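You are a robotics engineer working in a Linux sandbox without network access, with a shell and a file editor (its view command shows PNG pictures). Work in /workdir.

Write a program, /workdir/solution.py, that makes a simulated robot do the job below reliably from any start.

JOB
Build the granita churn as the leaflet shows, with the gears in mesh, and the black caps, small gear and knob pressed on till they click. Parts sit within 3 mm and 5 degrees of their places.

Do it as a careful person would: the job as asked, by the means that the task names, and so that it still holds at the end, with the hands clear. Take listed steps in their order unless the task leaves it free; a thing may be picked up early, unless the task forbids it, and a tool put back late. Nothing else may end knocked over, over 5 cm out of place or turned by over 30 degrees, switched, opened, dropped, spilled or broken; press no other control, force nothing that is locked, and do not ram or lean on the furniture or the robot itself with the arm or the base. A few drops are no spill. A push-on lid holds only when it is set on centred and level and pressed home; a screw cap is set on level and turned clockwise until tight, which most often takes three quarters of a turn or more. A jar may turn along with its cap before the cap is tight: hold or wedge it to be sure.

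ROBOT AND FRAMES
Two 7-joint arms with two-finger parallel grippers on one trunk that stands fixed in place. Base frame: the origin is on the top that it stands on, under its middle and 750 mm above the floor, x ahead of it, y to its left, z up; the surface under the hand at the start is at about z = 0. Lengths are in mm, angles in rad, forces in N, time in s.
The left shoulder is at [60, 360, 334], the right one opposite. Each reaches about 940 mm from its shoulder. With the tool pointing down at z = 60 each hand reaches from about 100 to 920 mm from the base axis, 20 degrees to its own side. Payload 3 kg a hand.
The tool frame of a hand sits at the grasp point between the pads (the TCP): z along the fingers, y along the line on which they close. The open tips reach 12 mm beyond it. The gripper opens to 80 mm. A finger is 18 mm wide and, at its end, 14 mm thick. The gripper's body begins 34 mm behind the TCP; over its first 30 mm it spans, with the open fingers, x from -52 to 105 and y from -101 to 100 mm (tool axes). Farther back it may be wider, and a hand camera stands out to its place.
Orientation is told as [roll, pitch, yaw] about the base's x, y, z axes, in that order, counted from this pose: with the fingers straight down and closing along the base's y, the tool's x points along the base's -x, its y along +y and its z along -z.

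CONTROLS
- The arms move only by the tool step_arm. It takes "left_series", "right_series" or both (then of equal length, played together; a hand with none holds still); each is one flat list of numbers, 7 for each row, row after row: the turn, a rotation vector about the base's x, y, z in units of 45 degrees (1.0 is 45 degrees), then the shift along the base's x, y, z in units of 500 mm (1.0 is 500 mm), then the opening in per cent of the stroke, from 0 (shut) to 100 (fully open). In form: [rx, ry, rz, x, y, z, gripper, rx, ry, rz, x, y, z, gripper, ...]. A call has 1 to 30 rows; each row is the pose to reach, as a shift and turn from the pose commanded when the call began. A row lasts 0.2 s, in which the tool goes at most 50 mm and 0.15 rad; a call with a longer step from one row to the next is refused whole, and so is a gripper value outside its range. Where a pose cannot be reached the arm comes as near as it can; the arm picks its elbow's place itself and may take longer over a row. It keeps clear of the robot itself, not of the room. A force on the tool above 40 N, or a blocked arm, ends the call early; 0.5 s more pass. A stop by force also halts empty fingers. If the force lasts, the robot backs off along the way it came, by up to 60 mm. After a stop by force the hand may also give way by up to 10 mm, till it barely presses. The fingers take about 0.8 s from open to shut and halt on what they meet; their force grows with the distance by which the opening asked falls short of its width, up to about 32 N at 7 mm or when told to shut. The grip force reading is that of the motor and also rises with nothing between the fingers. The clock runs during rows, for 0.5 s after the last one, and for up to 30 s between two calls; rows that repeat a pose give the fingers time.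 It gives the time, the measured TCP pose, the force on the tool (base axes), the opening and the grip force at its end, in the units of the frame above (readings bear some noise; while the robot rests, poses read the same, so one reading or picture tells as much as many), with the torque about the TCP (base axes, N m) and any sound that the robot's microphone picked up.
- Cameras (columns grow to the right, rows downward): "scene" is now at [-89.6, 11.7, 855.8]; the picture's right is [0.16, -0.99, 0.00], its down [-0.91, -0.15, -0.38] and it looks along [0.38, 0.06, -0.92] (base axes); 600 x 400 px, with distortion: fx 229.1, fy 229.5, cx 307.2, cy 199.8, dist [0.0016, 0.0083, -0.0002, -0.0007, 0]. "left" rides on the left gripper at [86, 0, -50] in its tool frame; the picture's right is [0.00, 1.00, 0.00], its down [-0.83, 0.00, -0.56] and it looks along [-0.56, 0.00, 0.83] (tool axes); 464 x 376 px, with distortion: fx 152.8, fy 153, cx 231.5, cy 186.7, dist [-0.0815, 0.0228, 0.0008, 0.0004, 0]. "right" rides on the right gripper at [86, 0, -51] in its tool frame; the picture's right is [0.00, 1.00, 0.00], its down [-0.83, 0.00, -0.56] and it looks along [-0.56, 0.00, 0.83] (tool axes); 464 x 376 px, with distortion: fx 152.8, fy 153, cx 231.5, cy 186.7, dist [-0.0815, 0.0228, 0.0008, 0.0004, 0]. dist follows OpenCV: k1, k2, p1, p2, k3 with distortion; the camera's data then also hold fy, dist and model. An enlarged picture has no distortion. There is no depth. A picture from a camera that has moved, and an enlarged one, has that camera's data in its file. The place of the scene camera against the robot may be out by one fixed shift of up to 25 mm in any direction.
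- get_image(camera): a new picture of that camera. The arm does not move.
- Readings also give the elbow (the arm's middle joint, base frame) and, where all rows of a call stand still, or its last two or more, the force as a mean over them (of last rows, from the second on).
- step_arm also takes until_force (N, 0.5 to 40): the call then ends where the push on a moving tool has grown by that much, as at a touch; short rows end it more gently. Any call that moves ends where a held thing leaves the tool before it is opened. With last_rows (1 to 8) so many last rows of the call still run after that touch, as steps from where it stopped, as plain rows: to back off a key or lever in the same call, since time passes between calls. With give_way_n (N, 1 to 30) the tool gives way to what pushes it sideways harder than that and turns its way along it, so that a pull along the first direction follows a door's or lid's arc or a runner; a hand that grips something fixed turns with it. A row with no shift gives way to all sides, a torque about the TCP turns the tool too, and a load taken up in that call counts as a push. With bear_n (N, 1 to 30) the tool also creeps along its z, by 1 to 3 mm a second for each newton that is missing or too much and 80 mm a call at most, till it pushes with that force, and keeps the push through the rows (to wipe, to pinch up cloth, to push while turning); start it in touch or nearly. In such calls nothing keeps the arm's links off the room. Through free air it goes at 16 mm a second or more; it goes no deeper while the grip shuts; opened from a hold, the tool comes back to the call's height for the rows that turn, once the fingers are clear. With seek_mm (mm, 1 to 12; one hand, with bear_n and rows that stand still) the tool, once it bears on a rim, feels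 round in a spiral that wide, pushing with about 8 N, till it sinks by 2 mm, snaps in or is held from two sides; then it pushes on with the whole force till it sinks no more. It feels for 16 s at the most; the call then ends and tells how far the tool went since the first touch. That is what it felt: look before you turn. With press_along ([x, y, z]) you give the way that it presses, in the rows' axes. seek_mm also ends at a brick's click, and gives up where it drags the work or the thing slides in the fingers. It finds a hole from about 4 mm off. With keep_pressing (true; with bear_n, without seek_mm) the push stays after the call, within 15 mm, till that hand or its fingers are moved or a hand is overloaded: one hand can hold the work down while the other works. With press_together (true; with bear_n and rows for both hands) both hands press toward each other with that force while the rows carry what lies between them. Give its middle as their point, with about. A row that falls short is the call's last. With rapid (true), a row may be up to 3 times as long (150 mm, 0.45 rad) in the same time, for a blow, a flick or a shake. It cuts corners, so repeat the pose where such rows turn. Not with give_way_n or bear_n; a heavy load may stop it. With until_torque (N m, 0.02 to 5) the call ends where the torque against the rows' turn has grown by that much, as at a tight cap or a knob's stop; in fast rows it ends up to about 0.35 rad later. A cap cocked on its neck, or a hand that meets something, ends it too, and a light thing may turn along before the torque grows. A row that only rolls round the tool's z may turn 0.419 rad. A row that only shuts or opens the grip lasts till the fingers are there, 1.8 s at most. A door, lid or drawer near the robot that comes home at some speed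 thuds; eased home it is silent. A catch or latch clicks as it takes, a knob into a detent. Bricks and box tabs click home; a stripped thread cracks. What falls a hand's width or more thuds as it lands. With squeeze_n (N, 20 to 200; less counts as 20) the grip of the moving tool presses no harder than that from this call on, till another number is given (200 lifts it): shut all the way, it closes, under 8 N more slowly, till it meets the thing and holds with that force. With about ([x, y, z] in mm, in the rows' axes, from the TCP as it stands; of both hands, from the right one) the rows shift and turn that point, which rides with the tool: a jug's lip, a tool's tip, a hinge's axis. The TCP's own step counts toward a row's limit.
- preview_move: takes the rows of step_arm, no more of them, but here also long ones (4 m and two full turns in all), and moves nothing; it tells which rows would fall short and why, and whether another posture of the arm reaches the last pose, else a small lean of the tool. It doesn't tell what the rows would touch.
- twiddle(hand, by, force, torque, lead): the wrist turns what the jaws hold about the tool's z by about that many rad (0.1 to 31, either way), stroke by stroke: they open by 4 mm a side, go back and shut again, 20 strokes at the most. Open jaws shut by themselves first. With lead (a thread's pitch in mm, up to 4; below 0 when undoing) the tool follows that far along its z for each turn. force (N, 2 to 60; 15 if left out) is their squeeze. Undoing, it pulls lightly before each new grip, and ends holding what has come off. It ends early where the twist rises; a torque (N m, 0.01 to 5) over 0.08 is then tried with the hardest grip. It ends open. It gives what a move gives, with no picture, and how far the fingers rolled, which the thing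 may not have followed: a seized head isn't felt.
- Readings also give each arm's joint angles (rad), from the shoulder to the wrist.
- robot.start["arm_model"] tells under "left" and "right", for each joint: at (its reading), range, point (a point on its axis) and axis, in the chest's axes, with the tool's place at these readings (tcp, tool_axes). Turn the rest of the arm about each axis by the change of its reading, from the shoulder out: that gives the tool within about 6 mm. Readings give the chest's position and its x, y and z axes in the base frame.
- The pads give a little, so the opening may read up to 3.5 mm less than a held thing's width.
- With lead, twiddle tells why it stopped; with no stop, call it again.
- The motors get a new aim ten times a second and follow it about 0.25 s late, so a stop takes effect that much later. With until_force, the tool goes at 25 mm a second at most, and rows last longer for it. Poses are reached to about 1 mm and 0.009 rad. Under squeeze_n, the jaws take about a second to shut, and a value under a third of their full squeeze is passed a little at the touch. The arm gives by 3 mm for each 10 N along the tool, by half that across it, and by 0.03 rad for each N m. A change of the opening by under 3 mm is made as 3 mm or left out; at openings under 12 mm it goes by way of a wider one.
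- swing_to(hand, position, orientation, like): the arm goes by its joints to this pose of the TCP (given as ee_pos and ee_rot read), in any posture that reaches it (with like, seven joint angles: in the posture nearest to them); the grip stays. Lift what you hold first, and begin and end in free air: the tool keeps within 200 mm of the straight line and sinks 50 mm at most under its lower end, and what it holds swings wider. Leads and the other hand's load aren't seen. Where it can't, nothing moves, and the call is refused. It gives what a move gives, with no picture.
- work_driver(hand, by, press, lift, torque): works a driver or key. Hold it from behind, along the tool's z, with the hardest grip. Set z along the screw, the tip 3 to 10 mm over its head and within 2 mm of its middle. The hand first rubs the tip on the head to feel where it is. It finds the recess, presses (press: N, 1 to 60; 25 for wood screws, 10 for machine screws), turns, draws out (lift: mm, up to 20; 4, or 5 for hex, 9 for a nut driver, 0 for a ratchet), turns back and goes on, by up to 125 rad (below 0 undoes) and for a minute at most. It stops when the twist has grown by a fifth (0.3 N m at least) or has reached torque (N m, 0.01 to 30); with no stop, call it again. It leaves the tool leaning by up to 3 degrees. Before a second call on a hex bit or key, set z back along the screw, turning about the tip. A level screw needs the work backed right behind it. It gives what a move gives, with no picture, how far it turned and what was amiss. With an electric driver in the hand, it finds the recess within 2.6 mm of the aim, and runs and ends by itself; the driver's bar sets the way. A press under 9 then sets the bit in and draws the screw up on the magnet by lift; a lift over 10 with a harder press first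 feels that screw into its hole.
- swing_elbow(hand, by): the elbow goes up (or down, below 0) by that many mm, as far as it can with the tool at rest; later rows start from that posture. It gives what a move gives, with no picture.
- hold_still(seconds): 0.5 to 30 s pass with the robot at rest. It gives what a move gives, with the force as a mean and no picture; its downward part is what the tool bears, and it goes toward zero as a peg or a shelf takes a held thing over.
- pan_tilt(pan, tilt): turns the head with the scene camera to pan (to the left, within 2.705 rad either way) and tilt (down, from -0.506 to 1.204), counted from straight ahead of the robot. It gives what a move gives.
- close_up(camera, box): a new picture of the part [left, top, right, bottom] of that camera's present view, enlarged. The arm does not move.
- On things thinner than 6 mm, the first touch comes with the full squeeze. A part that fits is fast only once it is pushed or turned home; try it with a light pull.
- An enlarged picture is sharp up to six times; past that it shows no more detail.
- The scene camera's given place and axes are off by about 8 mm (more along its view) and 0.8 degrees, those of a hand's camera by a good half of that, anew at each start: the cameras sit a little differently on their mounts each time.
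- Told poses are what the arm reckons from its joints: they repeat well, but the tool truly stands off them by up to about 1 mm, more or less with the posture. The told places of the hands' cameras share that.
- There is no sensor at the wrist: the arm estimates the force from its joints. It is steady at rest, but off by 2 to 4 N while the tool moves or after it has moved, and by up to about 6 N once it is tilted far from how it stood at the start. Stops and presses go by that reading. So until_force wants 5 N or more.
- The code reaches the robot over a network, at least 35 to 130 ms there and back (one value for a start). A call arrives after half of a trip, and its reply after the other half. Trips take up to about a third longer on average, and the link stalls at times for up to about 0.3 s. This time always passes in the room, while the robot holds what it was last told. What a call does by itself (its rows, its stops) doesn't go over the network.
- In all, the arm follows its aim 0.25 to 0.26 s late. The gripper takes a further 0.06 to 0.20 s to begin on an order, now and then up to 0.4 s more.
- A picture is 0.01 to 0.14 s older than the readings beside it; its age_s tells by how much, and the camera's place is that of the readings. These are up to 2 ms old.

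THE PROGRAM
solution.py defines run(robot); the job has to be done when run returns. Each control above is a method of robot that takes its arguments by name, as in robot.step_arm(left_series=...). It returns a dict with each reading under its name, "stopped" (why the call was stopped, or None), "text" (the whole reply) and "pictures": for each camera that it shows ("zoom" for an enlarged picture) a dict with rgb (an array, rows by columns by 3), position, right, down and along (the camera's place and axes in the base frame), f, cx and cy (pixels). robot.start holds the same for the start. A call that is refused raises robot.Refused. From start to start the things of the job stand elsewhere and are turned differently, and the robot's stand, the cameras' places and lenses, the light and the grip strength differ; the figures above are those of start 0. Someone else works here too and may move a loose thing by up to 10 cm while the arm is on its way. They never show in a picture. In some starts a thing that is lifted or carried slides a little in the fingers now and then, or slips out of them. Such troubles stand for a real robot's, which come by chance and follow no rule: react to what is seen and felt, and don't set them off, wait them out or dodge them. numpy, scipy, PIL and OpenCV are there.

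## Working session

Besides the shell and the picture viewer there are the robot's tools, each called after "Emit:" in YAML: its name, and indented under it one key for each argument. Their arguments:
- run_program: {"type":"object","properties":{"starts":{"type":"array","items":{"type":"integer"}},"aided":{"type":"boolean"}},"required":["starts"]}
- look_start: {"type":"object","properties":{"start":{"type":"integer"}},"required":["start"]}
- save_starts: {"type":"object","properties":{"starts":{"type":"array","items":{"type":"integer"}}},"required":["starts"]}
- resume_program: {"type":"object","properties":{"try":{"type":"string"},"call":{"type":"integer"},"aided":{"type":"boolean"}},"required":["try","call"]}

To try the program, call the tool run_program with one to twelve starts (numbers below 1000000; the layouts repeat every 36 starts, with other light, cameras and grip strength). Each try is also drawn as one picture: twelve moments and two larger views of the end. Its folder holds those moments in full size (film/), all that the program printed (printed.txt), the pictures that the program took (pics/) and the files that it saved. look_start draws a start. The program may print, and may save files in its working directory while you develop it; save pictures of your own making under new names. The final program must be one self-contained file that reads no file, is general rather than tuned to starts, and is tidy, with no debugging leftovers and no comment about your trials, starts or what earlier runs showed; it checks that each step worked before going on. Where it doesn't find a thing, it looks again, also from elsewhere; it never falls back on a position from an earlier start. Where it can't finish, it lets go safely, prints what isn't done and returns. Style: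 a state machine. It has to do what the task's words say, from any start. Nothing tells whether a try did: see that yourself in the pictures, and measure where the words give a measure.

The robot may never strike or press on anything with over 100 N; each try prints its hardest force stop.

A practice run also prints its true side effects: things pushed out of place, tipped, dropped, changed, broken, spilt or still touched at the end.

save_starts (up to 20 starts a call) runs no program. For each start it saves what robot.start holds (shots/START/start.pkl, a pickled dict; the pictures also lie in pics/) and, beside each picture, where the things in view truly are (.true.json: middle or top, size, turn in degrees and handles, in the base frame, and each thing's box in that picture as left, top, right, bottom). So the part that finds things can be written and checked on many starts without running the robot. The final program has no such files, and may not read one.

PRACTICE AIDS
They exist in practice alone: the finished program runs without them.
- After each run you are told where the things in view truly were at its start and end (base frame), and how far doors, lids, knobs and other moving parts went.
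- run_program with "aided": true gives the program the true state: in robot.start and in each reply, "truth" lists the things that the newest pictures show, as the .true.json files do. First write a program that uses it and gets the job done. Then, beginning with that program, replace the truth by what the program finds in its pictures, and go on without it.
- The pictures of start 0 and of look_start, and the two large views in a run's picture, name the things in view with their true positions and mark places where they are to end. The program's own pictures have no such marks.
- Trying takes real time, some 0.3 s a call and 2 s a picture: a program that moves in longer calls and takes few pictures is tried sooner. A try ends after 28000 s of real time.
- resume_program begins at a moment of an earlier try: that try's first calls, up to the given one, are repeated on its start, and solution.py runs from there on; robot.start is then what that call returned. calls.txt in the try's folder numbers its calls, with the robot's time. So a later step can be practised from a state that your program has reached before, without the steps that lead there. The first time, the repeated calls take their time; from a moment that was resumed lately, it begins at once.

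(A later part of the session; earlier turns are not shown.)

```bash
cd /workdir && cat src/a_geom.py src/b_shape.py src/c_parts.py
```

```text
"""Builds the granita churn of the leaflet with a two-armed robot.

The program is a state machine (class Churn, at the end of the file). It rests on
  - shapes of the parts and of the hand, which serve both for seeing and for keeping clear,
  - an edge fitter that finds a shape's pose in calibrated pictures,
  - a survey that maps the bench and proposes where each part lies,
  - an arm model that chooses postures and ways between them.
Lengths are in mm, angles in rad; a pose is a 4 x 4 matrix.
"""
import collections
import contextlib
import functools
import itertools

import cv2
import numpy as np
from scipy import ndimage
from scipy.sparse.csgraph import dijkstra
from scipy.spatial import ConvexHull, cKDTree
from scipy.spatial.transform import Rotation

# ---------------------------------------------------------------- poses

PI = np.pi
X, Y, Z = np.eye(3)
POINTING_DOWN = np.diag([-1.0, 1.0, -1.0, 1.0])


def shift(x=0.0, y=0.0, z=0.0):
    pose = np.eye(4)
    pose[:3, 3] = x, y, z
    return pose


def turn(rotvec):
    pose = np.eye(4)
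    pose[:3, :3] = cv2.Rodrigues(np.asarray(rotvec, float))[0]
    return pose


def standing(x, y, z=0.0, yaw=0.0):
    return shift(x, y, z) @ turn(Z * yaw)


def inverse(pose):
    back = np.eye(4)
    back[:3, :3] = pose[:3, :3].T
    back[:3, 3] = -pose[:3, :3].T @ pose[:3, 3]
    return back


def carry(pose, points):
    return np.asarray(points, float) @ pose[:3, :3].T + pose[:3, 3]


def tool_at(x, y, z, heading=0.0, lean=0.0):
    """A tool pose; the camera looks along `heading`, and a positive `lean` lifts the camera's side."""
    return standing(x, y, z, heading) @ turn(Y * lean) @ POINTING_DOWN


def origin(pose):
    return pose[:3, 3].copy()


def yaw_of(pose):
    return np.arctan2(pose[1, 0], pose[0, 0])


def tilt_of(pose):
    return np.arccos(np.clip(pose[2, 2], -1, 1))


def wrap(angle, period=2 * PI):
    return (angle + period / 2) % period - period / 2


def norm(vectors):
    return np.linalg.norm(vectors, axis=-1)


def unit(vectors):
    return vectors / np.maximum(norm(vectors), 1e-9)[..., None]


def rotvec_between(start, end):
    """The turn, about the base's axes, that takes one pose's axes to the other's."""
    return Rotation.from_matrix(end[:3, :3] @ start[:3, :3].T).as_rotvec()


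def nudged(pose, step):
    """The pose shifted by step[:3] and turned by step[3:], both in its own axes."""
    return pose @ shift(*step[:3]) @ turn(step[3:])


def raised(pose, height):
    return shift(z=height) @ pose


def circle(count, phase=0.0):
    angles = phase + np.arange(count) * 2 * PI / count
    return np.stack([np.cos(angles), np.sin(angles), np.zeros(count)], 1)


# ---------------------------------------------------------------- shapes

class Shape:
    """A rigid thing: rods and rings give its edges in a picture, convex solids give its bulk.

    Its `paint` holds for the solids that are added before bare() is called.
    """

    def __init__(self, paint=None):
        self.rods, self.rings, self.solids = [], [], []
        self.paint, self.painted = paint, np.inf

    def bare(self):
        self.painted = len(self.solids)

    def moved(self, pose):
        """The same shape, told in another frame."""
        shape, axes = Shape(self.paint), pose[:3, :3]
        shape.painted = self.painted
        shape.rods = [(carry(pose, a), carry(pose, b), *radii) for a, b, *radii in self.rods]
        shape.rings = [(carry(pose, centre), radius, axes @ own) for centre, radius, own in self.rings]
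        shape.solids = [(normals @ axes.T, offsets + normals @ axes.T @ origin(pose)) for normals, offsets in self.solids]
        return shape

    def rod(self, a, b, radius_a=0.0, radius_b=None):
        """A cone's two outlines; with no radius, a crease."""
        self.rods.append((np.array(a, float), np.array(b, float), radius_a,
                          radius_a if radius_b is None else radius_b))

    def path(self, corners):
        for a, b in zip(corners, corners[1:]):
            self.rod(a, b)

    def ring(self, centre, radius):
        self.rings.append((np.array(centre, float), radius, np.eye(3)))

    def block(self, low, high, pose=np.eye(4)):
        normals = np.vstack([np.eye(3), -np.eye(3)]) @ pose[:3, :3].T
        offsets = np.r_[np.maximum(low, high), -np.minimum(low, high)]
        self.solids.append((normals, offsets + normals @ origin(pose)))

    def hull(self, corners):
        planes = np.unique(ConvexHull(corners).equations.round(5), axis=0)
        self.solids.append((planes[:, :3], -planes[:, 3]))

    def rounded_block(self, low, high, radius):
        """A block with rounded edges, and its outline."""
        low, high = np.minimum(low, high) + radius, np.maximum(low, high) - radius
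        corners = np.array(list(itertools.product(*zip(low, high))))
        for a, b in itertools.combinations(corners, 2):
            if np.count_nonzero(a != b) == 1:
                self.rod(a, b, radius)
        normals = unit(np.array([n for n in itertools.product((-1.0, 0, 1), repeat=3) if any(n)]))
        self.solids.append((normals, (normals @ corners.T).max(1) + 0.92 * radius))

    def cone(self, x, y, radius_a, z_a, radius_b, z_b):
        around = circle(20)
        normals = np.vstack([unit(around * (z_b - z_a) + Z * (radius_a - radius_b)), Z, -Z])
        rim = np.array([x, y, z_a]) + around * radius_a * 0.987
        self.solids.append((normals, np.r_[(normals[:-2] * rim).sum(1), z_b, -z_a]))

    def turned(self, profile, x=0.0, y=0.0, plain=()):
        """A body of revolution from (radius, z) pairs, bottom first; `plain` pairs show no crease."""
        for index, (radius, z) in enumerate(profile):
            if index not in plain:
                self.ring((x, y, z), radius)
        for (radius_a, z_a), (radius_b, z_b) in zip(profile, profile[1:]):
            if z_b > z_a:
                self.rod((x, y, z_a), (x, y, z_b), radius_a, radius_b)
                self.cone(x, y, radius_a, z_a, radius_b, z_b)

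    def edges(self, eye, spacing):
        """Points on the edges as seen from `eye`, hidden or not, and the edges' directions."""
        points, directions = [np.zeros((0, 3))], [np.zeros((0, 3))]
        for a, b, radius_a, radius_b in self.rods:
            length = np.linalg.norm(b - a)
            lines = [(a, b)] if radius_a == radius_b == 0 else outlines(a, b, radius_a, radius_b, eye)
            count = max(1, round(length / spacing))
            for start, end in lines:
                points.append(start + np.outer((np.arange(count) + 0.5) / count, end - start))
                directions.append(np.tile(unit(end - start), (count, 1)))
        for centre, radius, axes in self.rings:
            around = circle(max(8, round(2 * PI * radius / spacing)), 0.1) @ axes.T
            points.append(centre + radius * around)
            directions.append(np.cross(axes[:, 2], around))
        return np.vstack(points), np.vstack(directions)

    def hits(self, points, eye, margin):
        """For each solid, grown by `margin`: the share of the way from `eye` to each point at which it is met."""
        rays, shares = points - eye, []
        for normals, offsets in self.solids:
            speed = normals @ rays.T
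            when = (offsets + margin - normals @ eye)[:, None] / np.where(np.abs(speed) < 1e-9, 1e-9, speed)
            enter = np.where(speed < 0, when, 0).max(0)
            leave = np.where(speed >= 0, when, np.inf).min(0)
            shares.append(np.where((0 < enter) & (enter < leave), enter, np.inf))
        return np.array(shares).reshape(len(self.solids), len(points))

    def hides(self, points, eye, margin=-0.15):
        return (self.hits(points, eye, margin) < 1).any(0)

    def shows_paint(self, points, eye):
        """Whether the line of sight through each point first meets a painted solid."""
        shares = self.hits(points, eye, 0.0)
        return np.isfinite(shares.min(0)) & (shares.argmin(0) < self.painted)

    def skin(self):
        """Points all over the shape's surface, a few millimetres apart."""
        eyes = 1e4 * np.vstack([np.eye(3), -np.eye(3)]) + 1.0
        outline = np.vstack([self.edges(eye, 3.0)[0] for eye in eyes[:2]])
        low, high = outline.min(0), outline.max(0)
        points = [outline]
        for axis, eye in zip(itertools.cycle(range(3)), eyes):
            spans = [[low[i]] if i == axis else np.arange(low[i] + 1, high[i], 5.0) for i in range(3)]
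            grid = np.stack(np.meshgrid(*spans), -1).reshape(-1, 3)
            share = self.hits(grid, eye, 0.0).min(0)
            met = np.isfinite(share)
            points.append(eye + (grid[met] - eye) * share[met, None])
        return thinned(np.vstack(points), 3.0)

    def distance(self, points):
        """A lower bound of each point's distance from the shape; below 0 inside it."""
        return np.min([(normals @ points.T - offsets[:, None]).max(0) for normals, offsets in self.solids], 0)


def thinned(points, cell):
    return points[np.unique(np.round(points / cell).astype(int), axis=0, return_index=True)[1]]


def as_balls(points, radius):
    return np.c_[points, np.full(len(points), radius)]


def outlines(a, b, radius_a, radius_b, eye):
    """The two lines along which a cone is seen edge-on."""
    length = np.linalg.norm(b - a)
    axis = (b - a) / length
    height = (eye - a) @ axis
    across = eye - a - height * axis
    cosine = (radius_a + (radius_b - radius_a) * height / length) / max(np.linalg.norm(across), 1e-9)
    if abs(cosine) >= 1:
        return []
    across = unit(across)
    sideways = np.cross(axis, across) * np.sqrt(1 - cosine ** 2)
    return [(a + radius_a * out, b + radius_b * out)
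            for out in (across * cosine + sideways, across * cosine - sideways)]


# ---------------------------------------------------------------- the kit and the hand
# Each part's frame has its origin in the middle of its foot, with z up as it is built in.

ANY = (-999, 999)
# Hue (degrees), saturation and lightness are counted against the bench's wood (see View.colours);
# `tint` is the way in which the tones change at an edge, from whatever lies around to this paint.
Paint = collections.namedtuple('Paint', 'hue saturation lightness tint')
TEAL = Paint((197, 222), (0.25, 9), ANY, (0, -1, -0.2))
BLUE = Paint((222, 255), (0.45, 9), ANY, (0, -0.5, -1))
YELLOW = Paint((72, 95), (0.85, 9), ANY, (0.3, 0, 1))
ORANGE = Paint((42, 71), (0.85, 9), ANY, (0, 1, 0.3))
RED = Paint((5, 42), (0.55, 9), ANY, (0, 1, 0))
BLACK = Paint(ANY, (-1, 0.42), (-9, -0.4), (-1, 0, 0))
WHITE = Paint(ANY, (-1, 0.22), (-0.1, 9), None)
GREY = Paint(ANY, (-1, 0.3), ANY, None)
WOOD = Paint((50, 78), (0.38, 0.76), ANY, None)

QUARTERS = [turn(Z * k * PI / 2) for k in range(4)]

POST_X, AXLE_X, CRANK_RADIUS, BORE = 85.0, 36.9, 15.6, 4.4
FLOOR_Z, SLOT_Y, BRIDGE_Z, BRIDGE_THICKNESS, GEAR_THICKNESS = 12.0, 56.2, 140.5, 9.0, 12.0
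CRANK_TO_TOOTH = PI / 24
FOOT_RADIUS = 100.0


def stand_shape():
    """The posts lie along x; the yellow badge faces -y."""
    shape = Shape(TEAL)
    for pose in QUARTERS:
        for rim in ([(74, -68, 85), (74, 68, 85)], [(66.9, -67, 85), (66.9, 67, 85)]):
            shape.path(carry(pose, rim))
        shape.rod(*carry(pose, [(70, 70, 2), (70, 70, 83)]), 4.0)
        shape.block((66.9, -72, 0), (74, 72, 85), pose)
    shape.block((-67, -67, 0), (67, 67, FLOOR_Z))
    for side in (1, -1):
        shape.rounded_block((side * 72, -11.7, 46), (side * 95.3, 11.7, 83.4), 2.0)
    shape.bare()
    for pose in QUARTERS:
        shape.block((34, 34, 0), (66.9, 66.9, 84), pose)
    for side in (1, -1):
        shape.turned([(6.5, 84), (6.5, BRIDGE_Z), (4, BRIDGE_Z), (4, 161), (2.8, 163)], side * POST_X, plain=(0, 3))
    return shape


def pack_shape():
    shape = Shape(BLUE)
    shape.rounded_block((-33.05, -10.05, 0), (33.05, 10.05, 94.1), 3.0)
    return shape


def striped_pack_shape():
    """The stripes are not quite in the middle, which tells a fallen pack's top from its foot."""
    shape = pack_shape()
    for y, z, half in itertools.product((10.1, -10.1), (23.7, 37.8, 52, 66.1), (2.1, -2.1)):
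        shape.rod((-24, y, z + half), (24, y, z + half))
    return shape


def can_shape():
    shape = Shape(GREY)
    for z, radius in ((0, 42), (105, 42), (105, 39.9)):
        shape.ring((0, 0, z), radius)
    shape.rod((0, 0, 0), (0, 0, 105), 42)
    shape.cone(0, 0, 42, 0, 42, 3)
    for angle in np.arange(18) * PI / 9:
        shape.block((39.9, -7.2, 0), (41.3, 7.2, 105), turn(Z * angle))
    return shape


def paddle_shape():
    shape = Shape(GREY)
    shape.turned([(5, 77.7), (5, 134.6), (4, 134.6), (4, 147.2), (2.8, 149)], plain=(0, 3))
    shape.cone(0, 0, 5, 0, 5, 77.7)
    for pose in QUARTERS:
        shape.block((0, -1.5, 0), (37.3, 1.5, 77.7), pose)
        for y in (1.5, -1.5):
            shape.path(carry(pose, [(6, y, 77.7), (37.3, y, 77.7), (37.3, y, 4)]))
            shape.path(carry(pose, [(6, y, 0), (34, y, 0)]))
    return shape


def lid_shape():
    shape = Shape(WHITE)
    shape.turned([(44, 7), (44, 10.3), (14, 10.3), (14, 27)])
    shape.ring((0, 0, 27), 5.6)
    shape.ring((0, 0, 0), 37)
    shape.cone(0, 0, 37, 0, 39.3, 7)
    return shape


def bridge_shape():
    """The axle of the large gear stands on +x."""
    shape, top = Shape(TEAL), BRIDGE_THICKNESS
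    shape.rounded_block((-99.2, -15.05, 0), (99.2, 15.05, top - 0.2), 0.0)
    shape.bare()
    for x, radius in ((0, 5.8), (POST_X, 4.5), (-POST_X, 4.5)):
        shape.ring((x, 0, top - 0.2), radius)
    shape.turned([(8.05, top - 0.2), (8.05, top + 0.9), (4, top + 0.9), (4, 23.5), (2.8, 25.3)], AXLE_X, plain=(0, 3))
    return shape


def cap_shape():
    shape = Shape(BLACK)
    shape.turned([(10, 0), (10, 16), (8, 18)])
    shape.ring((0, 0, 0), BORE)
    return shape


def add_teeth(shape, count, root, tip, half, phase=0.0):
    for angle in phase + np.arange(count) * 2 * PI / count:
        pose, top = turn(Z * angle), GEAR_THICKNESS - 0.9
        shape.path(carry(pose, [(tip, 0, 0.9), (tip, 0, top)]))
        for side in (1, -1):
            shape.path(carry(pose, [(root + 0.5, side * half, top), (tip, side * 0.3, top)]))
        flank = [(root - 1, half), (root + 0.5, half), (tip, 0.3)]
        shape.hull(carry(pose, [(x, side * y, z) for x, y in flank for side in (1, -1) for z in (0.9, top)]))


def small_gear_shape():
    """A tooth points along x."""
    shape = Shape(ORANGE)
    shape.turned([(9.65, 0), (9.65, GEAR_THICKNESS)], plain=(0, 1))
    shape.turned([(8.5, GEAR_THICKNESS), (8.5, 20.5), (7, 22)], plain=(0,))
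    shape.ring((0, 0, 0), BORE)
    add_teeth(shape, 12, 9.65, 13.7, 1.4)
    return shape


def with_crank_pin(shape):
    shape.turned([(2.95, GEAR_THICKNESS), (2.95, 24.3), (2.2, 25.9)], CRANK_RADIUS, plain=(1,))
    return shape


def large_gear_shape():
    """The crank pin stands on +x, between two teeth."""
    shape = Shape(YELLOW)
    shape.turned([(21.65, 0), (21.65, GEAR_THICKNESS)], plain=(0,))
    shape.ring((0, 0, GEAR_THICKNESS), BORE)
    add_teeth(shape, 24, 21.65, 25.7, 1.1, CRANK_TO_TOOTH)
    shape.bare()
    return with_crank_pin(shape)


def knob_shape():
    """The bore is in the narrow end, at the origin."""
    shape = Shape(RED)
    shape.turned([(8.25, 0), (8.25, 14.8), (9.25, 28), (7, 32.9)], plain=(1, 2))
    return shape


def trunk_shape(shoulders):
    """The camera's mast and the arms' feet, which overhang the bench."""
    shape = Shape()
    shape.turned([(45, 0), (45, 85)])
    shape.rounded_block((-92, -27, 83), (74, 27, 107), 0.0)
    shape.rod((0, 0, 105), (-140, 0, 800), 16)
    for x, y, _ in shoulders:
        shape.turned([(73, 0), (70, 33), (FOOT_RADIUS, 33), (FOOT_RADIUS, 260)], x, y)
        shape.rounded_block((x - 150, y - 92, 0), (x - 12, y + 92, 25), 0.0)
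        shape.rounded_block((x - 140, y - 72, 25), (x - 20, y + 72, 80), 0.0)
    return shape


@functools.cache
def hand_shape(gap):
    """The gripper with its camera, in the tool's frame."""
    shape = Shape()
    for side in (1, -1):
        for sections in ([(9, 0, 14.5, 11.7), (9.5, 0, 17, -7)],
                         [(9.5, 8, 17, -7), (10.5, 10, 26, -25), (10.5, 10, 26.5, -36)]):
            shape.hull([(x, side * (gap / 2 + y), z) for half, inner, outer, z in sections
                        for x in (half, -half) for y in (inner, outer)])
    body = [(14, 92, -34.5), (19, 101, -50), (20, 104, -101), (32, 35, -101)]
    shape.hull([(a * x, b * y, z) for x, y, z in body for a in (1, -1) for b in (1, -1)])
    shape.block((-52, -17, -88), (-20, 17, -44))
    for half, section in ((16, [(92, -47), (109, -72), (90, -86), (73, -61)]),
                          (12, [(25, -102), (25, -88), (82, -66), (85, -80)])):
        shape.hull([(x, y, z) for x, z in section for y in (half, -half)])
    shape.cone(0, 0, 48, -240, 46, -101)
    return shape


@functools.cache
def hand_corners(gap):
    """The points of the gripper that can come nearest to the bench."""
    corners = [(x, side * (gap / 2 + y), 11.7) for x in (9, -9) for y in (0, 14.5) for side in (1, -1)]
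    corners += [(x, y, z) for x, half, z in ((14, 92, -34.5), (-14, 92, -34.5), (19, 101, -50), (-19, 101, -50),
                                             (-52, 17, -44), (-52, 17, -88), (92, 16, -47), (109, 16, -72))
                for y in (half, -half)]
    return np.vstack([corners, circle(12) * 47 - Z * 101])
```

```bash
cd /workdir && cat src/d_fit.py src/f_hand.py
```

```text
# ---------------------------------------------------------------- pictures and the edge fitter

def camera_pose(picture):
    pose = np.eye(4)
    axes = np.stack([picture['right'], picture['down'], picture['along']], 1)
    pose[:3, :3] = Rotation.from_matrix(axes).as_matrix()
    pose[:3, 3] = picture['position']
    return pose


def sample(image, pixels):
    """The image's values at (column, row) positions of any array shape."""
    flat = np.asarray(pixels, np.float32).reshape(-1, 2)
    padded = np.zeros((-(-len(flat) // 512) * 512, 2), np.float32)
    padded[:len(flat)] = flat
    values = cv2.remap(image, padded.reshape(-1, 512, 2), None, cv2.INTER_LINEAR,
                       borderMode=cv2.BORDER_REPLICATE)
    return values.reshape((-1,) + image.shape[2:])[:len(flat)].reshape(np.shape(pixels)[:-1] + image.shape[2:])


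def tones_of(rgb, floor):
    """Lightness and two colour differences, all as logarithms so that shade hardly alters the colour."""
    red, green, blue = np.moveaxis(np.log(rgb.astype(np.float32) + floor), 2, 0)
    return np.dstack([(red + green + blue) / 3, 1.2 * (red - green), 0.6 * (red + green) - 1.2 * blue])


def wood_tone(tones, guess=(0.24, 0.5), spread=0.3):
    """The median tone of the pixels whose colour is near the guess; None if there are few."""
    pixels = tones[::4, ::4].reshape(-1, 3)
    for width in (spread, 0.1):
        near = pixels[norm(pixels[:, 1:] - guess) < width]
        if len(near) < 0.04 * len(pixels):
            return None
        tone = np.median(near, 0)
        guess = tone[1:]
    return tone


def window(values, limits, soft):
    return np.clip(np.minimum(values - limits[0], limits[1] - values) / soft + 0.5, 0, 1)


class View:
    """A picture without distortion, with its camera's pose and the (shape, pose) pairs in its way."""

    def __init__(self, picture, pose, blockers=(), wood=None):
        self.rgb, self.f = np.ascontiguousarray(picture['rgb']), picture['f']
        self.centre = np.array([picture['cx'], picture['cy']], float)
        self.pose, self.blockers = pose, list(blockers)
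        self.size = np.array(self.rgb.shape[1::-1])
        if picture.get('dist') is not None:
            given = np.array([[self.f, 0, self.centre[0]], [0, picture['fy'], self.centre[1]], [0, 0, 1]])
            self.rgb = cv2.undistort(self.rgb, given, np.asarray(picture['dist'], float), None, self.matrix())
        self.wood = wood

    def colours(self):
        """Hue and saturation, with the wood as white balance, and lightness against the wood nearby."""
        tones = tones_of(cv2.GaussianBlur(self.rgb.astype(np.float32), (0, 0), 0.8), 8)
        wood = wood_tone(tones) if self.wood is None else wood_tone(tones, self.wood[1:], 0.12)
        if wood is not None:
            self.wood = wood
        elif self.wood is None:
            self.wood = np.array([np.median(tones[..., 0]), 0.24, 0.5])
        light, a, b = np.moveaxis(tones - self.wood.astype(np.float32), 2, 0)
        wooden = (np.hypot(a, b) < 0.12).astype(np.float32)
        nearby = cv2.blur(light * wooden, (61, 61)) / (cv2.blur(wooden, (61, 61)) + 0.03)
        return np.degrees(np.arctan2(b + 0.52, a + 0.26)) % 360, np.hypot(a + 0.26, b + 0.52), light - nearby

    def open(self):
        """Which pixels show the room, and not a blocker or the picture's blank rim."""
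        pixels = np.stack(np.meshgrid(*[np.arange(1.5, extent, 4) for extent in self.size]), -1)
        shown = self.shows(origin(self.pose) + 200 * self.rays(pixels.reshape(-1, 2)), 4.0).reshape(pixels.shape[:2])
        shown = np.kron(shown, np.ones((4, 4), bool))[:self.size[1], :self.size[0]]
        return shown & ndimage.binary_erosion(self.rgb.any(2), iterations=2)

    def likeness(self, paint):
        """0 to 1 for each pixel: how much it looks like the paint."""
        shares = [window(*each) for each in zip(self.colours, paint, (8, 0.14, 0.25))]
        return np.prod(shares, 0).astype(np.float32)

    def matrix(self):
        return np.array([[self.f, 0, self.centre[0]], [0, self.f, self.centre[1]], [0, 0, 1]])

    def project(self, points):
        local = (np.asarray(points, float) - self.pose[:3, 3]) @ self.pose[:3, :3]
        return self.centre + self.f * local[..., :2] / np.maximum(local[..., 2:], 1.0)

    def contains(self, pixels, border=3):
        return ((pixels >= border) & (pixels <= self.size - 1 - border)).all(-1)

    def rays(self, pixels):
        flat = (np.asarray(pixels, float) - self.centre) / self.f
        return np.concatenate([flat, np.ones_like(flat[..., :1])], -1) @ self.pose[:3, :3].T

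    def on_level(self, pixels, z):
        """Where the pixels' rays meet the level z."""
        rays = self.rays(pixels)
        return origin(self.pose) + rays * (z - self.pose[2, 3]) / np.minimum(rays[..., 2:], -1e-3)

    def pixel_size(self, point):
        return max((point - origin(self.pose)) @ self.pose[:3, 2], 20.0) / self.f

    @functools.lru_cache(maxsize=20)
    def blurred(self, sigma):
        """The picture's tones, blurred."""
        return cv2.GaussianBlur(tones_of(self.rgb, 20), (0, 0), sigma)

    def shows(self, points, margin=1.5):
        """Which points (base frame) lie in the picture with no blocker before them."""
        shown = self.contains(self.project(points))
        for shape, pose in self.blockers:
            back = inverse(pose)
            shown[shown] = ~shape.hides(carry(back, points[shown]), carry(back, origin(self.pose)), margin)
        return shown


def edge_normals(shape, pose, view, points, directions):
    """The edges' normals in the picture, and the change of tone to be expected along each."""
    pixels = view.project(carry(pose, points))
    normals = unit(view.project(carry(pose, points + 0.1 * directions)) - pixels)[:, ::-1] * (1, -1)
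    if shape.paint.tint is None:
        return normals, np.zeros((len(points), 3))
    back, step = inverse(pose), np.clip(0.7 / view.pixel_size(origin(pose)), 1, 4) * normals
    sides = carry(back, origin(view.pose) + view.rays(np.vstack([pixels + step, pixels - step])))
    ahead, behind = shape.shows_paint(sides, carry(back, origin(view.pose))).reshape(2, -1).astype(float)
    return normals, np.outer(ahead - behind, unit(np.array(shape.paint.tint, float)))


def visible_edges(shape, pose, view, spacing=5.0):
    """The shape's edge points (own frame) that the view should show, with what edge_normals() tells."""
    eye = carry(inverse(pose), origin(view.pose))
    points, directions = shape.edges(eye, spacing * view.pixel_size(origin(pose)))
    keep = view.shows(carry(pose, points))
    keep[keep] = ~shape.hides(points[keep], eye)
    if not keep.any():
        return points[keep], np.zeros((0, 2)), np.zeros((0, 3))
    return (points[keep], *edge_normals(shape, pose, view, points[keep], directions[keep]))


def edge_count(shape, pose, views):
    return sum(len(visible_edges(shape, pose, view)[0]) for view in views)


def edge_strength(change, expected):
    """0 to 1: how much a change of tone looks like an edge; one of the wrong sense counts little."""
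    size = norm(change)
    sense = (change * expected).sum(-1) / np.maximum(size, 1e-6)
    return size / (size + 0.05) * np.clip(0.8 + 2 * sense, 0.1, 1)


def nearest_edges(view, pixels, normals, expected, reach):
    """For each pixel, the offset along its normal to the likeliest edge, and that edge's strength."""
    blur = round(max(0.7, reach / 6), 1)
    offsets = np.arange(-reach - blur, reach + 1.2 * blur, blur / 2)
    lines = pixels[:, None] + offsets[:, None] * normals[:, None]
    along = normals[:, None, ::-1] * (1, -1)
    profile = np.mean([sample(view.blurred(blur), lines + side * along) for side in (-1.5, 0, 1.5)], 0)
    change = profile[:, 2:] - profile[:, :-2]
    slope = norm(change)
    before, here, after = slope[:, :-2], slope[:, 1:-1], slope[:, 2:]
    places = offsets[2:-2] + blur / 4 * (after - before) / np.maximum(2 * here - before - after, 1e-9)
    peaks = (here > before) & (here >= after) & (here > 0.01)
    strength = peaks * edge_strength(change[:, 1:-1], expected[:, None])
    best = (strength * np.exp(-np.minimum((1.5 * places / reach) ** 2, 20))).argmax(1)
    rows = np.arange(len(pixels))
    return places[rows, best] * (strength[rows, best] > 0), strength[rows, best]


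def best_step(shape, pose, views, steps, blur):
    """The pose after the one of `steps` (as for nudged) that lays its edges best on the views'."""
    steps = np.asarray(steps, float)
    turns = Rotation.from_rotvec(steps[:, 3:]).as_matrix()
    score = np.zeros(len(steps))
    for view in views:
        points, normals, expected = visible_edges(shape, pose, view, 4.0)
        every = slice(None, None, len(points) // 160 + 1)
        points, normals, expected = points[every], normals[every], expected[every]
        if len(points):
            pixels = view.project(carry(pose, points @ turns.transpose(0, 2, 1) + steps[:, None, :3]))
            image = view.blurred(round(blur, 1))
            change = sample(image, pixels + normals * blur / 2) - sample(image, pixels - normals * blur / 2)
            score += (edge_strength(change, expected) * view.contains(pixels)).mean(1)
    return nudged(pose, steps[score.argmax()])


def search(shape, pose, views, span, pitch=3.0):
    """Tries all poses within `span` (as for nudged) of the given one, about `pitch` pixels apart."""
    size = np.mean([view.pixel_size(origin(pose)) for view in views])
    extent = norm(shape.edges(Z * 1e3, 10.0)[0][:, :2]).max()
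    scale = np.r_[np.ones(3), np.full(3, extent)] / size
    while np.prod(2 * np.ceil(span * scale / pitch) + 1) > 4000:
        pitch *= 1.15
    axes = [np.linspace(-out, out, 2 * int(np.ceil(out * each / pitch)) + 1) for out, each in zip(span, scale)]
    pose = best_step(shape, pose, views, list(itertools.product(*axes)), 0.6 * pitch)
    return search(shape, pose, views, (np.asarray(span) > 0) * pitch / scale) if pitch > 4.5 else pose


def pixel_slopes(view, pose, points, normals):
    """How far each edge point moves along its normal for a small nudge of the shape, and of the camera."""
    to_camera = inverse(view.pose) @ pose
    local = carry(to_camera, points)
    pull = view.f / local[:, 2:] * np.c_[normals, -(normals * local[:, :2]).sum(1) / local[:, 2]]
    own = pull @ to_camera[:3, :3]
    return np.hstack([own, np.cross(points, own), -pull, -np.cross(local, pull)])


def fit(shape, pose, views, freedom, reaches=(8, 5, 3, 2, 2), camera_freedom=np.zeros(6)):
    """Refines a pose on the views' edges; `freedom` is how far it may be out, as for nudged().

    With `camera_freedom` the views' own poses are refined too, all by the same nudge.
    Returns the pose and the share of the shape's edges that the pictures bear out.
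    """
    freedom = np.r_[freedom, camera_freedom].astype(float)
    free = np.flatnonzero(freedom)
    total, support = np.zeros(12), 0.0
    for reach in reaches:
        rows, misses, weights = [], [], []
        for view in views:
            points, normals, expected = visible_edges(shape, pose, view)
            if len(points):
                offsets, strength = nearest_edges(view, view.project(carry(pose, points)), normals, expected, reach)
                rows.append(pixel_slopes(view, pose, points, normals)[:, free])
                misses.append(offsets)
                weights.append(strength)
        if sum(map(len, misses)) < 12:
            return pose, 0.0
        rows, misses, weights = np.vstack(rows), np.concatenate(misses), np.concatenate(weights)
        prior = 4.0 / freedom[free] ** 2
        step = np.zeros(len(free))
        for width in reach * np.array([0.6, 0.4, 0.3, 0.25, 0.25]):
            trust = weights / (1 + ((misses - rows @ step) / width) ** 2) ** 2
            step = np.linalg.solve(rows.T * trust @ rows + np.diag(prior),
                                   rows.T * trust @ misses - prior * total[free])
        support = np.mean((weights > 0.2) & (np.abs(misses - rows @ step) < 1.2))
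        change = np.zeros(12)
        change[free] = step
        pose, total = nudged(pose, change[:6]), total + change
        for view in views:
            view.pose = nudged(view.pose, change[6:])
    return pose, float(support)


def best_fit(shape, starts, views, freedom):
    return max((fit(shape, start, views, freedom) for start in starts), key=lambda each: each[1])


def fit_camera(shape, pose, views, known):
    """Corrects the poses of one camera's views of a shape that stands on the bench; returns what fit() does.

    Each view alone shows the shape somewhere else, which gives a first guess at the camera's offset
    and, unless that is well `known`, at the shape's place.
    """
    fits = [fit(shape, search(shape, pose, [view], (24, 24, 0, 0, 0, 0.05)), [view], (6, 6, 12, 0, 0, 0.05),
                (12, 8, 5, 3, 2)) for view in views]
    weights = np.repeat([support ** 2 for _, support in fits], 3)
    rows = np.vstack([np.c_[X, Y, -view.pose[:3, :3]] for view in views]) * np.r_[[not known] * 2, 1, 1, 1]
    misses = np.concatenate([origin(each) - origin(pose) for each, _ in fits])
    guess = np.linalg.solve(rows.T * weights @ rows + 0.02 * np.eye(5), rows.T * weights @ misses)
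    for view in views:
        view.pose = view.pose @ shift(*guess[2:])
    if not known:
        pose = standing(*origin(pose)[:2] + guess[:2], 0, yaw_of(max(fits, key=lambda each: each[1])[0]))
    freedom = (1, 1, 1, 0, 0, 0.015) if known else (8, 8, 1, 0, 0, 0.05)
    return fit(shape, pose, views, freedom, (10, 7, 5, 3, 2, 2), (8, 8, 8, 0.02, 0.02, 0.02))


def evidence(shape, pose, view):
    """How far a view bears a pose out: by the edges, by the paint, and how much of the shape it shows."""
    points, normals, expected = visible_edges(shape, pose, view)
    if len(points) < 8:
        return 0.0, 0.0, 0.0
    offsets, strength = nearest_edges(view, view.project(carry(pose, points)), normals, expected, 3)
    support = np.mean((strength > 0.2) * np.clip(2 - np.abs(offsets) / 0.9, 0, 1))
    outline = view.project(carry(pose, shape.skin))
    low, high = outline.min(0), outline.max(0)
    pitch = (high - low).max() / 22
    pixels = np.stack(np.meshgrid(*[np.arange(a - 3 * pitch, b + 3 * pitch, pitch) for a, b in zip(low, high)]), -1)
    back, eye = inverse(pose), origin(view.pose)
    depth = view.pixel_size(carry(pose, shape.skin.mean(0))) * view.f
    sights = (eye + view.rays(pixels) * depth).reshape(-1, 3)
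    inside = shape.shows_paint(carry(back, sights), carry(back, eye)).reshape(pixels.shape[:2])
    around = ndimage.binary_dilation(inside, iterations=3) & ~ndimage.binary_dilation(inside)
    shown = view.shows(sights).reshape(inside.shape)
    like = sample(view.likeness(shape.paint), pixels)
    inner, outer = [like[mask & shown].sum() / max((mask & shown).sum(), 1) for mask in (inside, around)]
    return float(support), float(inner - 0.7 * outer), (inside & shown).sum() / max(inside.sum(), 1)

# ---------------------------------------------------------------- driving the hands

FINEST_PIXEL = 0.17  # mm; the shapes are no truer than that


class Trouble(Exception):
    """A step did not go as planned; the state machine decides what to do about it."""


class NoWay(Trouble):
    """An arm found no clear way to where it should go."""


class FellShort(Trouble):
    """An arm could not go all the way."""


class Lost(Trouble):
    """A part is not where it should be."""


class StandMoved(Trouble):
    """The stand is not where it was."""


class Hand:
    """One arm with its gripper and camera."""

    STROKE = 80.0

    def __init__(self, robot, name):
        self.robot, self.name, self.reading = robot, name, robot.start
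        self.arm = Arm(robot.start['arm_model'][name], robot.start['chest position'])
        self.lens = robot.start['pictures'][name]
        self.mounts = [inverse(self.pose) @ camera_pose(self.lens)]
        self.correction, self.aimed = np.eye(4), False
        self.opening = self.STROKE
        self.load, self.held_gap = np.zeros((0, 4)), 0.0
        self.clicks, self.wood = 0, None

    @property
    def pose(self):
        pose = shift(*self.reading[self.name + '_ee_pos'])
        pose[:3, :3] = Rotation.from_euler('xyz', self.reading[self.name + '_ee_rot']).as_matrix()
        return pose @ POINTING_DOWN

    @property
    def joints(self):
        return np.array(self.reading[self.name + '_joint angles'])

    @property
    def gap(self):
        return self.reading[self.name + '_finger_gap']

    @property
    def force(self):
        return np.array(self.reading[self.name + '_force'])

    @property
    def clearance(self):
        """How far the gripper is above the bench."""
        return carry(self.pose, hand_corners(round(self.gap)))[:, 2].min()

    @property
    def mount(self):
        """Where the camera is told to sit on the tool, averaged over the readings."""
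        mount = shift(*np.median([origin(pose) for pose in self.mounts], 0))
        mount[:3, :3] = Rotation.from_matrix([pose[:3, :3] for pose in self.mounts]).mean().as_matrix()
        return mount

    def take_on(self, points):
        """From now on the hand carries a thing with these points (tool frame)."""
        self.load, self.held_gap = as_balls(thinned(points, 20), 12.0), self.gap

    def unload(self):
        self.load, self.held_gap = np.zeros((0, 4)), 0.0

    def note(self, reading):
        self.reading = reading
        self.clicks += any(word in str(reading.get('heard')) for word in ('snap', 'click'))
        if self.gap < max(self.held_gap - 5, self.held_gap / 2):
            self.unload()
            raise Lost(f'the {self.name} hand has lost its load')
        return reading

    def series(self, steps):
        return {self.name + '_series': [float(value) for step in steps for value in (
            *np.divide(step[3:], PI / 4), *np.divide(step[:3], 500), 100 * self.opening / self.STROKE)]}

    def steps_to(self, poses):
        return [np.r_[origin(pose) - origin(self.pose), rotvec_between(self.pose, pose)] for pose in poses]

    def can_follow(self, poses):
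        """Whether the robot itself finds the way through these poses in reach."""
        return 'every row is in reach' in self.robot.preview_move(**self.series(self.steps_to(poses)))['text']

    def rows(self, steps, **options):
        """Plays steps (shift, turn) from the commanded pose; tells whether all of them were played."""
        reading = self.note(self.robot.step_arm(**self.series(steps), **options))
        if any('out of reach' in key for key in reading):
            raise FellShort(f'the {self.name} arm fell short of its pose')
        return not reading['stopped']

    def slide(self, way, turning=(0, 0, 0), pace=30.0, **options):
        """Moves the tool by `way` in a straight line, `pace` mm to a row; tells whether nothing stopped it."""
        count = max(1, int(np.ceil(max(norm(way) / pace, norm(turning) / 0.11))))
        step = np.r_[way, turning] / count
        return all(self.rows(np.outer(np.arange(1, min(30, count - done) + 1), step), **options)
                   for done in range(0, count, 30))

    def move(self, pose, **options):
        if not self.slide(origin(pose) - origin(self.pose), rotvec_between(self.pose, pose), **options):
            raise Trouble(f'the {self.name} hand was stopped on its way')

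    def align(self, pose, points):
        """Moves to a pose and takes up what the arm lags, till `points` (tool frame) are over their places."""
        for _ in range(4):
            self.move(pose)
            if norm((carry(pose, points) - carry(self.pose, points))[:, :2]).max() < 0.6:
                break

    def grip(self, opening, **options):
        self.opening = float(np.clip(opening, 0, self.STROKE))
        self.rows(np.zeros((1, 6)), **options)

    def wait(self, seconds=0.5):
        self.note(self.robot.hold_still(seconds=seconds))

    def travel(self, goal, room):
        """Goes by the joints to a posture, on a way that is clear of the room."""
        for _ in range(3):
            start = self.joints
            for way in itertools.islice(room.routes(self.arm, start, goal, self.load), 4):
                postures = [joints for begin, end in zip([start] + way, way) for joints in np.linspace(
                    begin, end, 2 + int(np.abs(end - begin)[:6].max()))[1:]]
                if all(self.swing(joints) or self.glide(joints) for joints in postures):
                    return
                if np.abs(self.joints - start).max() > 0.05:
                    break
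            else:
                break
        raise NoWay(f'the {self.name} arm found no clear way')

    def swing(self, joints):
        """Has the robot swing the arm to a posture; tells whether it would."""
        pose = self.arm.tool(joints)
        angles = Rotation.from_matrix((pose @ POINTING_DOWN)[:3, :3]).as_euler('xyz')
        try:
            reading = self.robot.swing_to(hand=self.name, position=origin(pose).tolist(), orientation=angles.tolist(),
                                          like=joints.tolist())
        except self.robot.Refused:
            return False
        if self.note(reading)['stopped']:
            raise Trouble(f'the {self.name} arm was stopped on its way: {reading["stopped"]}')
        return True

    def glide(self, joints):
        """The same by rows, which the robot plays closer to its trunk than it will swing."""
        count = 1 + int(np.abs(joints - self.joints).sum() / 0.05)
        poses = [self.arm.tool(each) for each in np.linspace(self.joints, joints, count + 1)[1:]]
        for done in range(0, count, 30):
            if not self.can_follow(poses[done:done + 30]):
                return False
            if not self.rows(self.steps_to(poses[done:done + 30])):
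                raise Trouble(f'the {self.name} arm was stopped on its way')
        return True

    def view(self, picture):
        told = camera_pose(picture)
        self.mounts = self.mounts[-40:] + [inverse(self.pose) @ told]
        tool = told @ inverse(self.mount)
        view = View(picture, told @ self.correction, [(hand_shape(round(self.gap)), tool)], self.wood)
        view.hand, view.told, view.tool = self, told, tool
        return view

    def look_wide(self):
        return self.view(self.robot.get_image(camera=self.name)['pictures'][self.name])

    def look(self, box):
        box = [int(round(value)) for value in box]
        return self.view(self.robot.close_up(camera=self.name, box=box)['pictures']['zoom'])

    def look_at(self, points, margin):
        """An enlarged picture that takes in the points and `margin` mm around them."""
        lens = self.lens
        local = carry(inverse(self.pose @ self.mount @ self.correction), np.atleast_2d(points))
        depth = np.maximum(local[:, 2:], 30)
        flat = np.clip(local[:, :2] / depth, -1.6, 1.6)
        square = (flat ** 2).sum(1, keepdims=True)
        bulge = 1 + lens['dist'][0] * square + lens['dist'][1] * square ** 2
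        pixels = (lens['cx'], lens['cy']) + lens['f'] * flat * bulge
        extra = lens['f'] * margin / depth * np.sqrt(1 + square)
        size = np.array(lens['rgb'].shape[1::-1])
        low, high = (pixels - extra).min(0), (pixels + extra).max(0)
        half = size / 2 * np.clip(((high - low) / size).max(), max(1 / 6, FINEST_PIXEL * lens['f'] / depth.mean()), 1)
        middle = np.clip((low + high) / 2, half, size - half)
        return self.look(np.r_[middle - half, middle + half])
```

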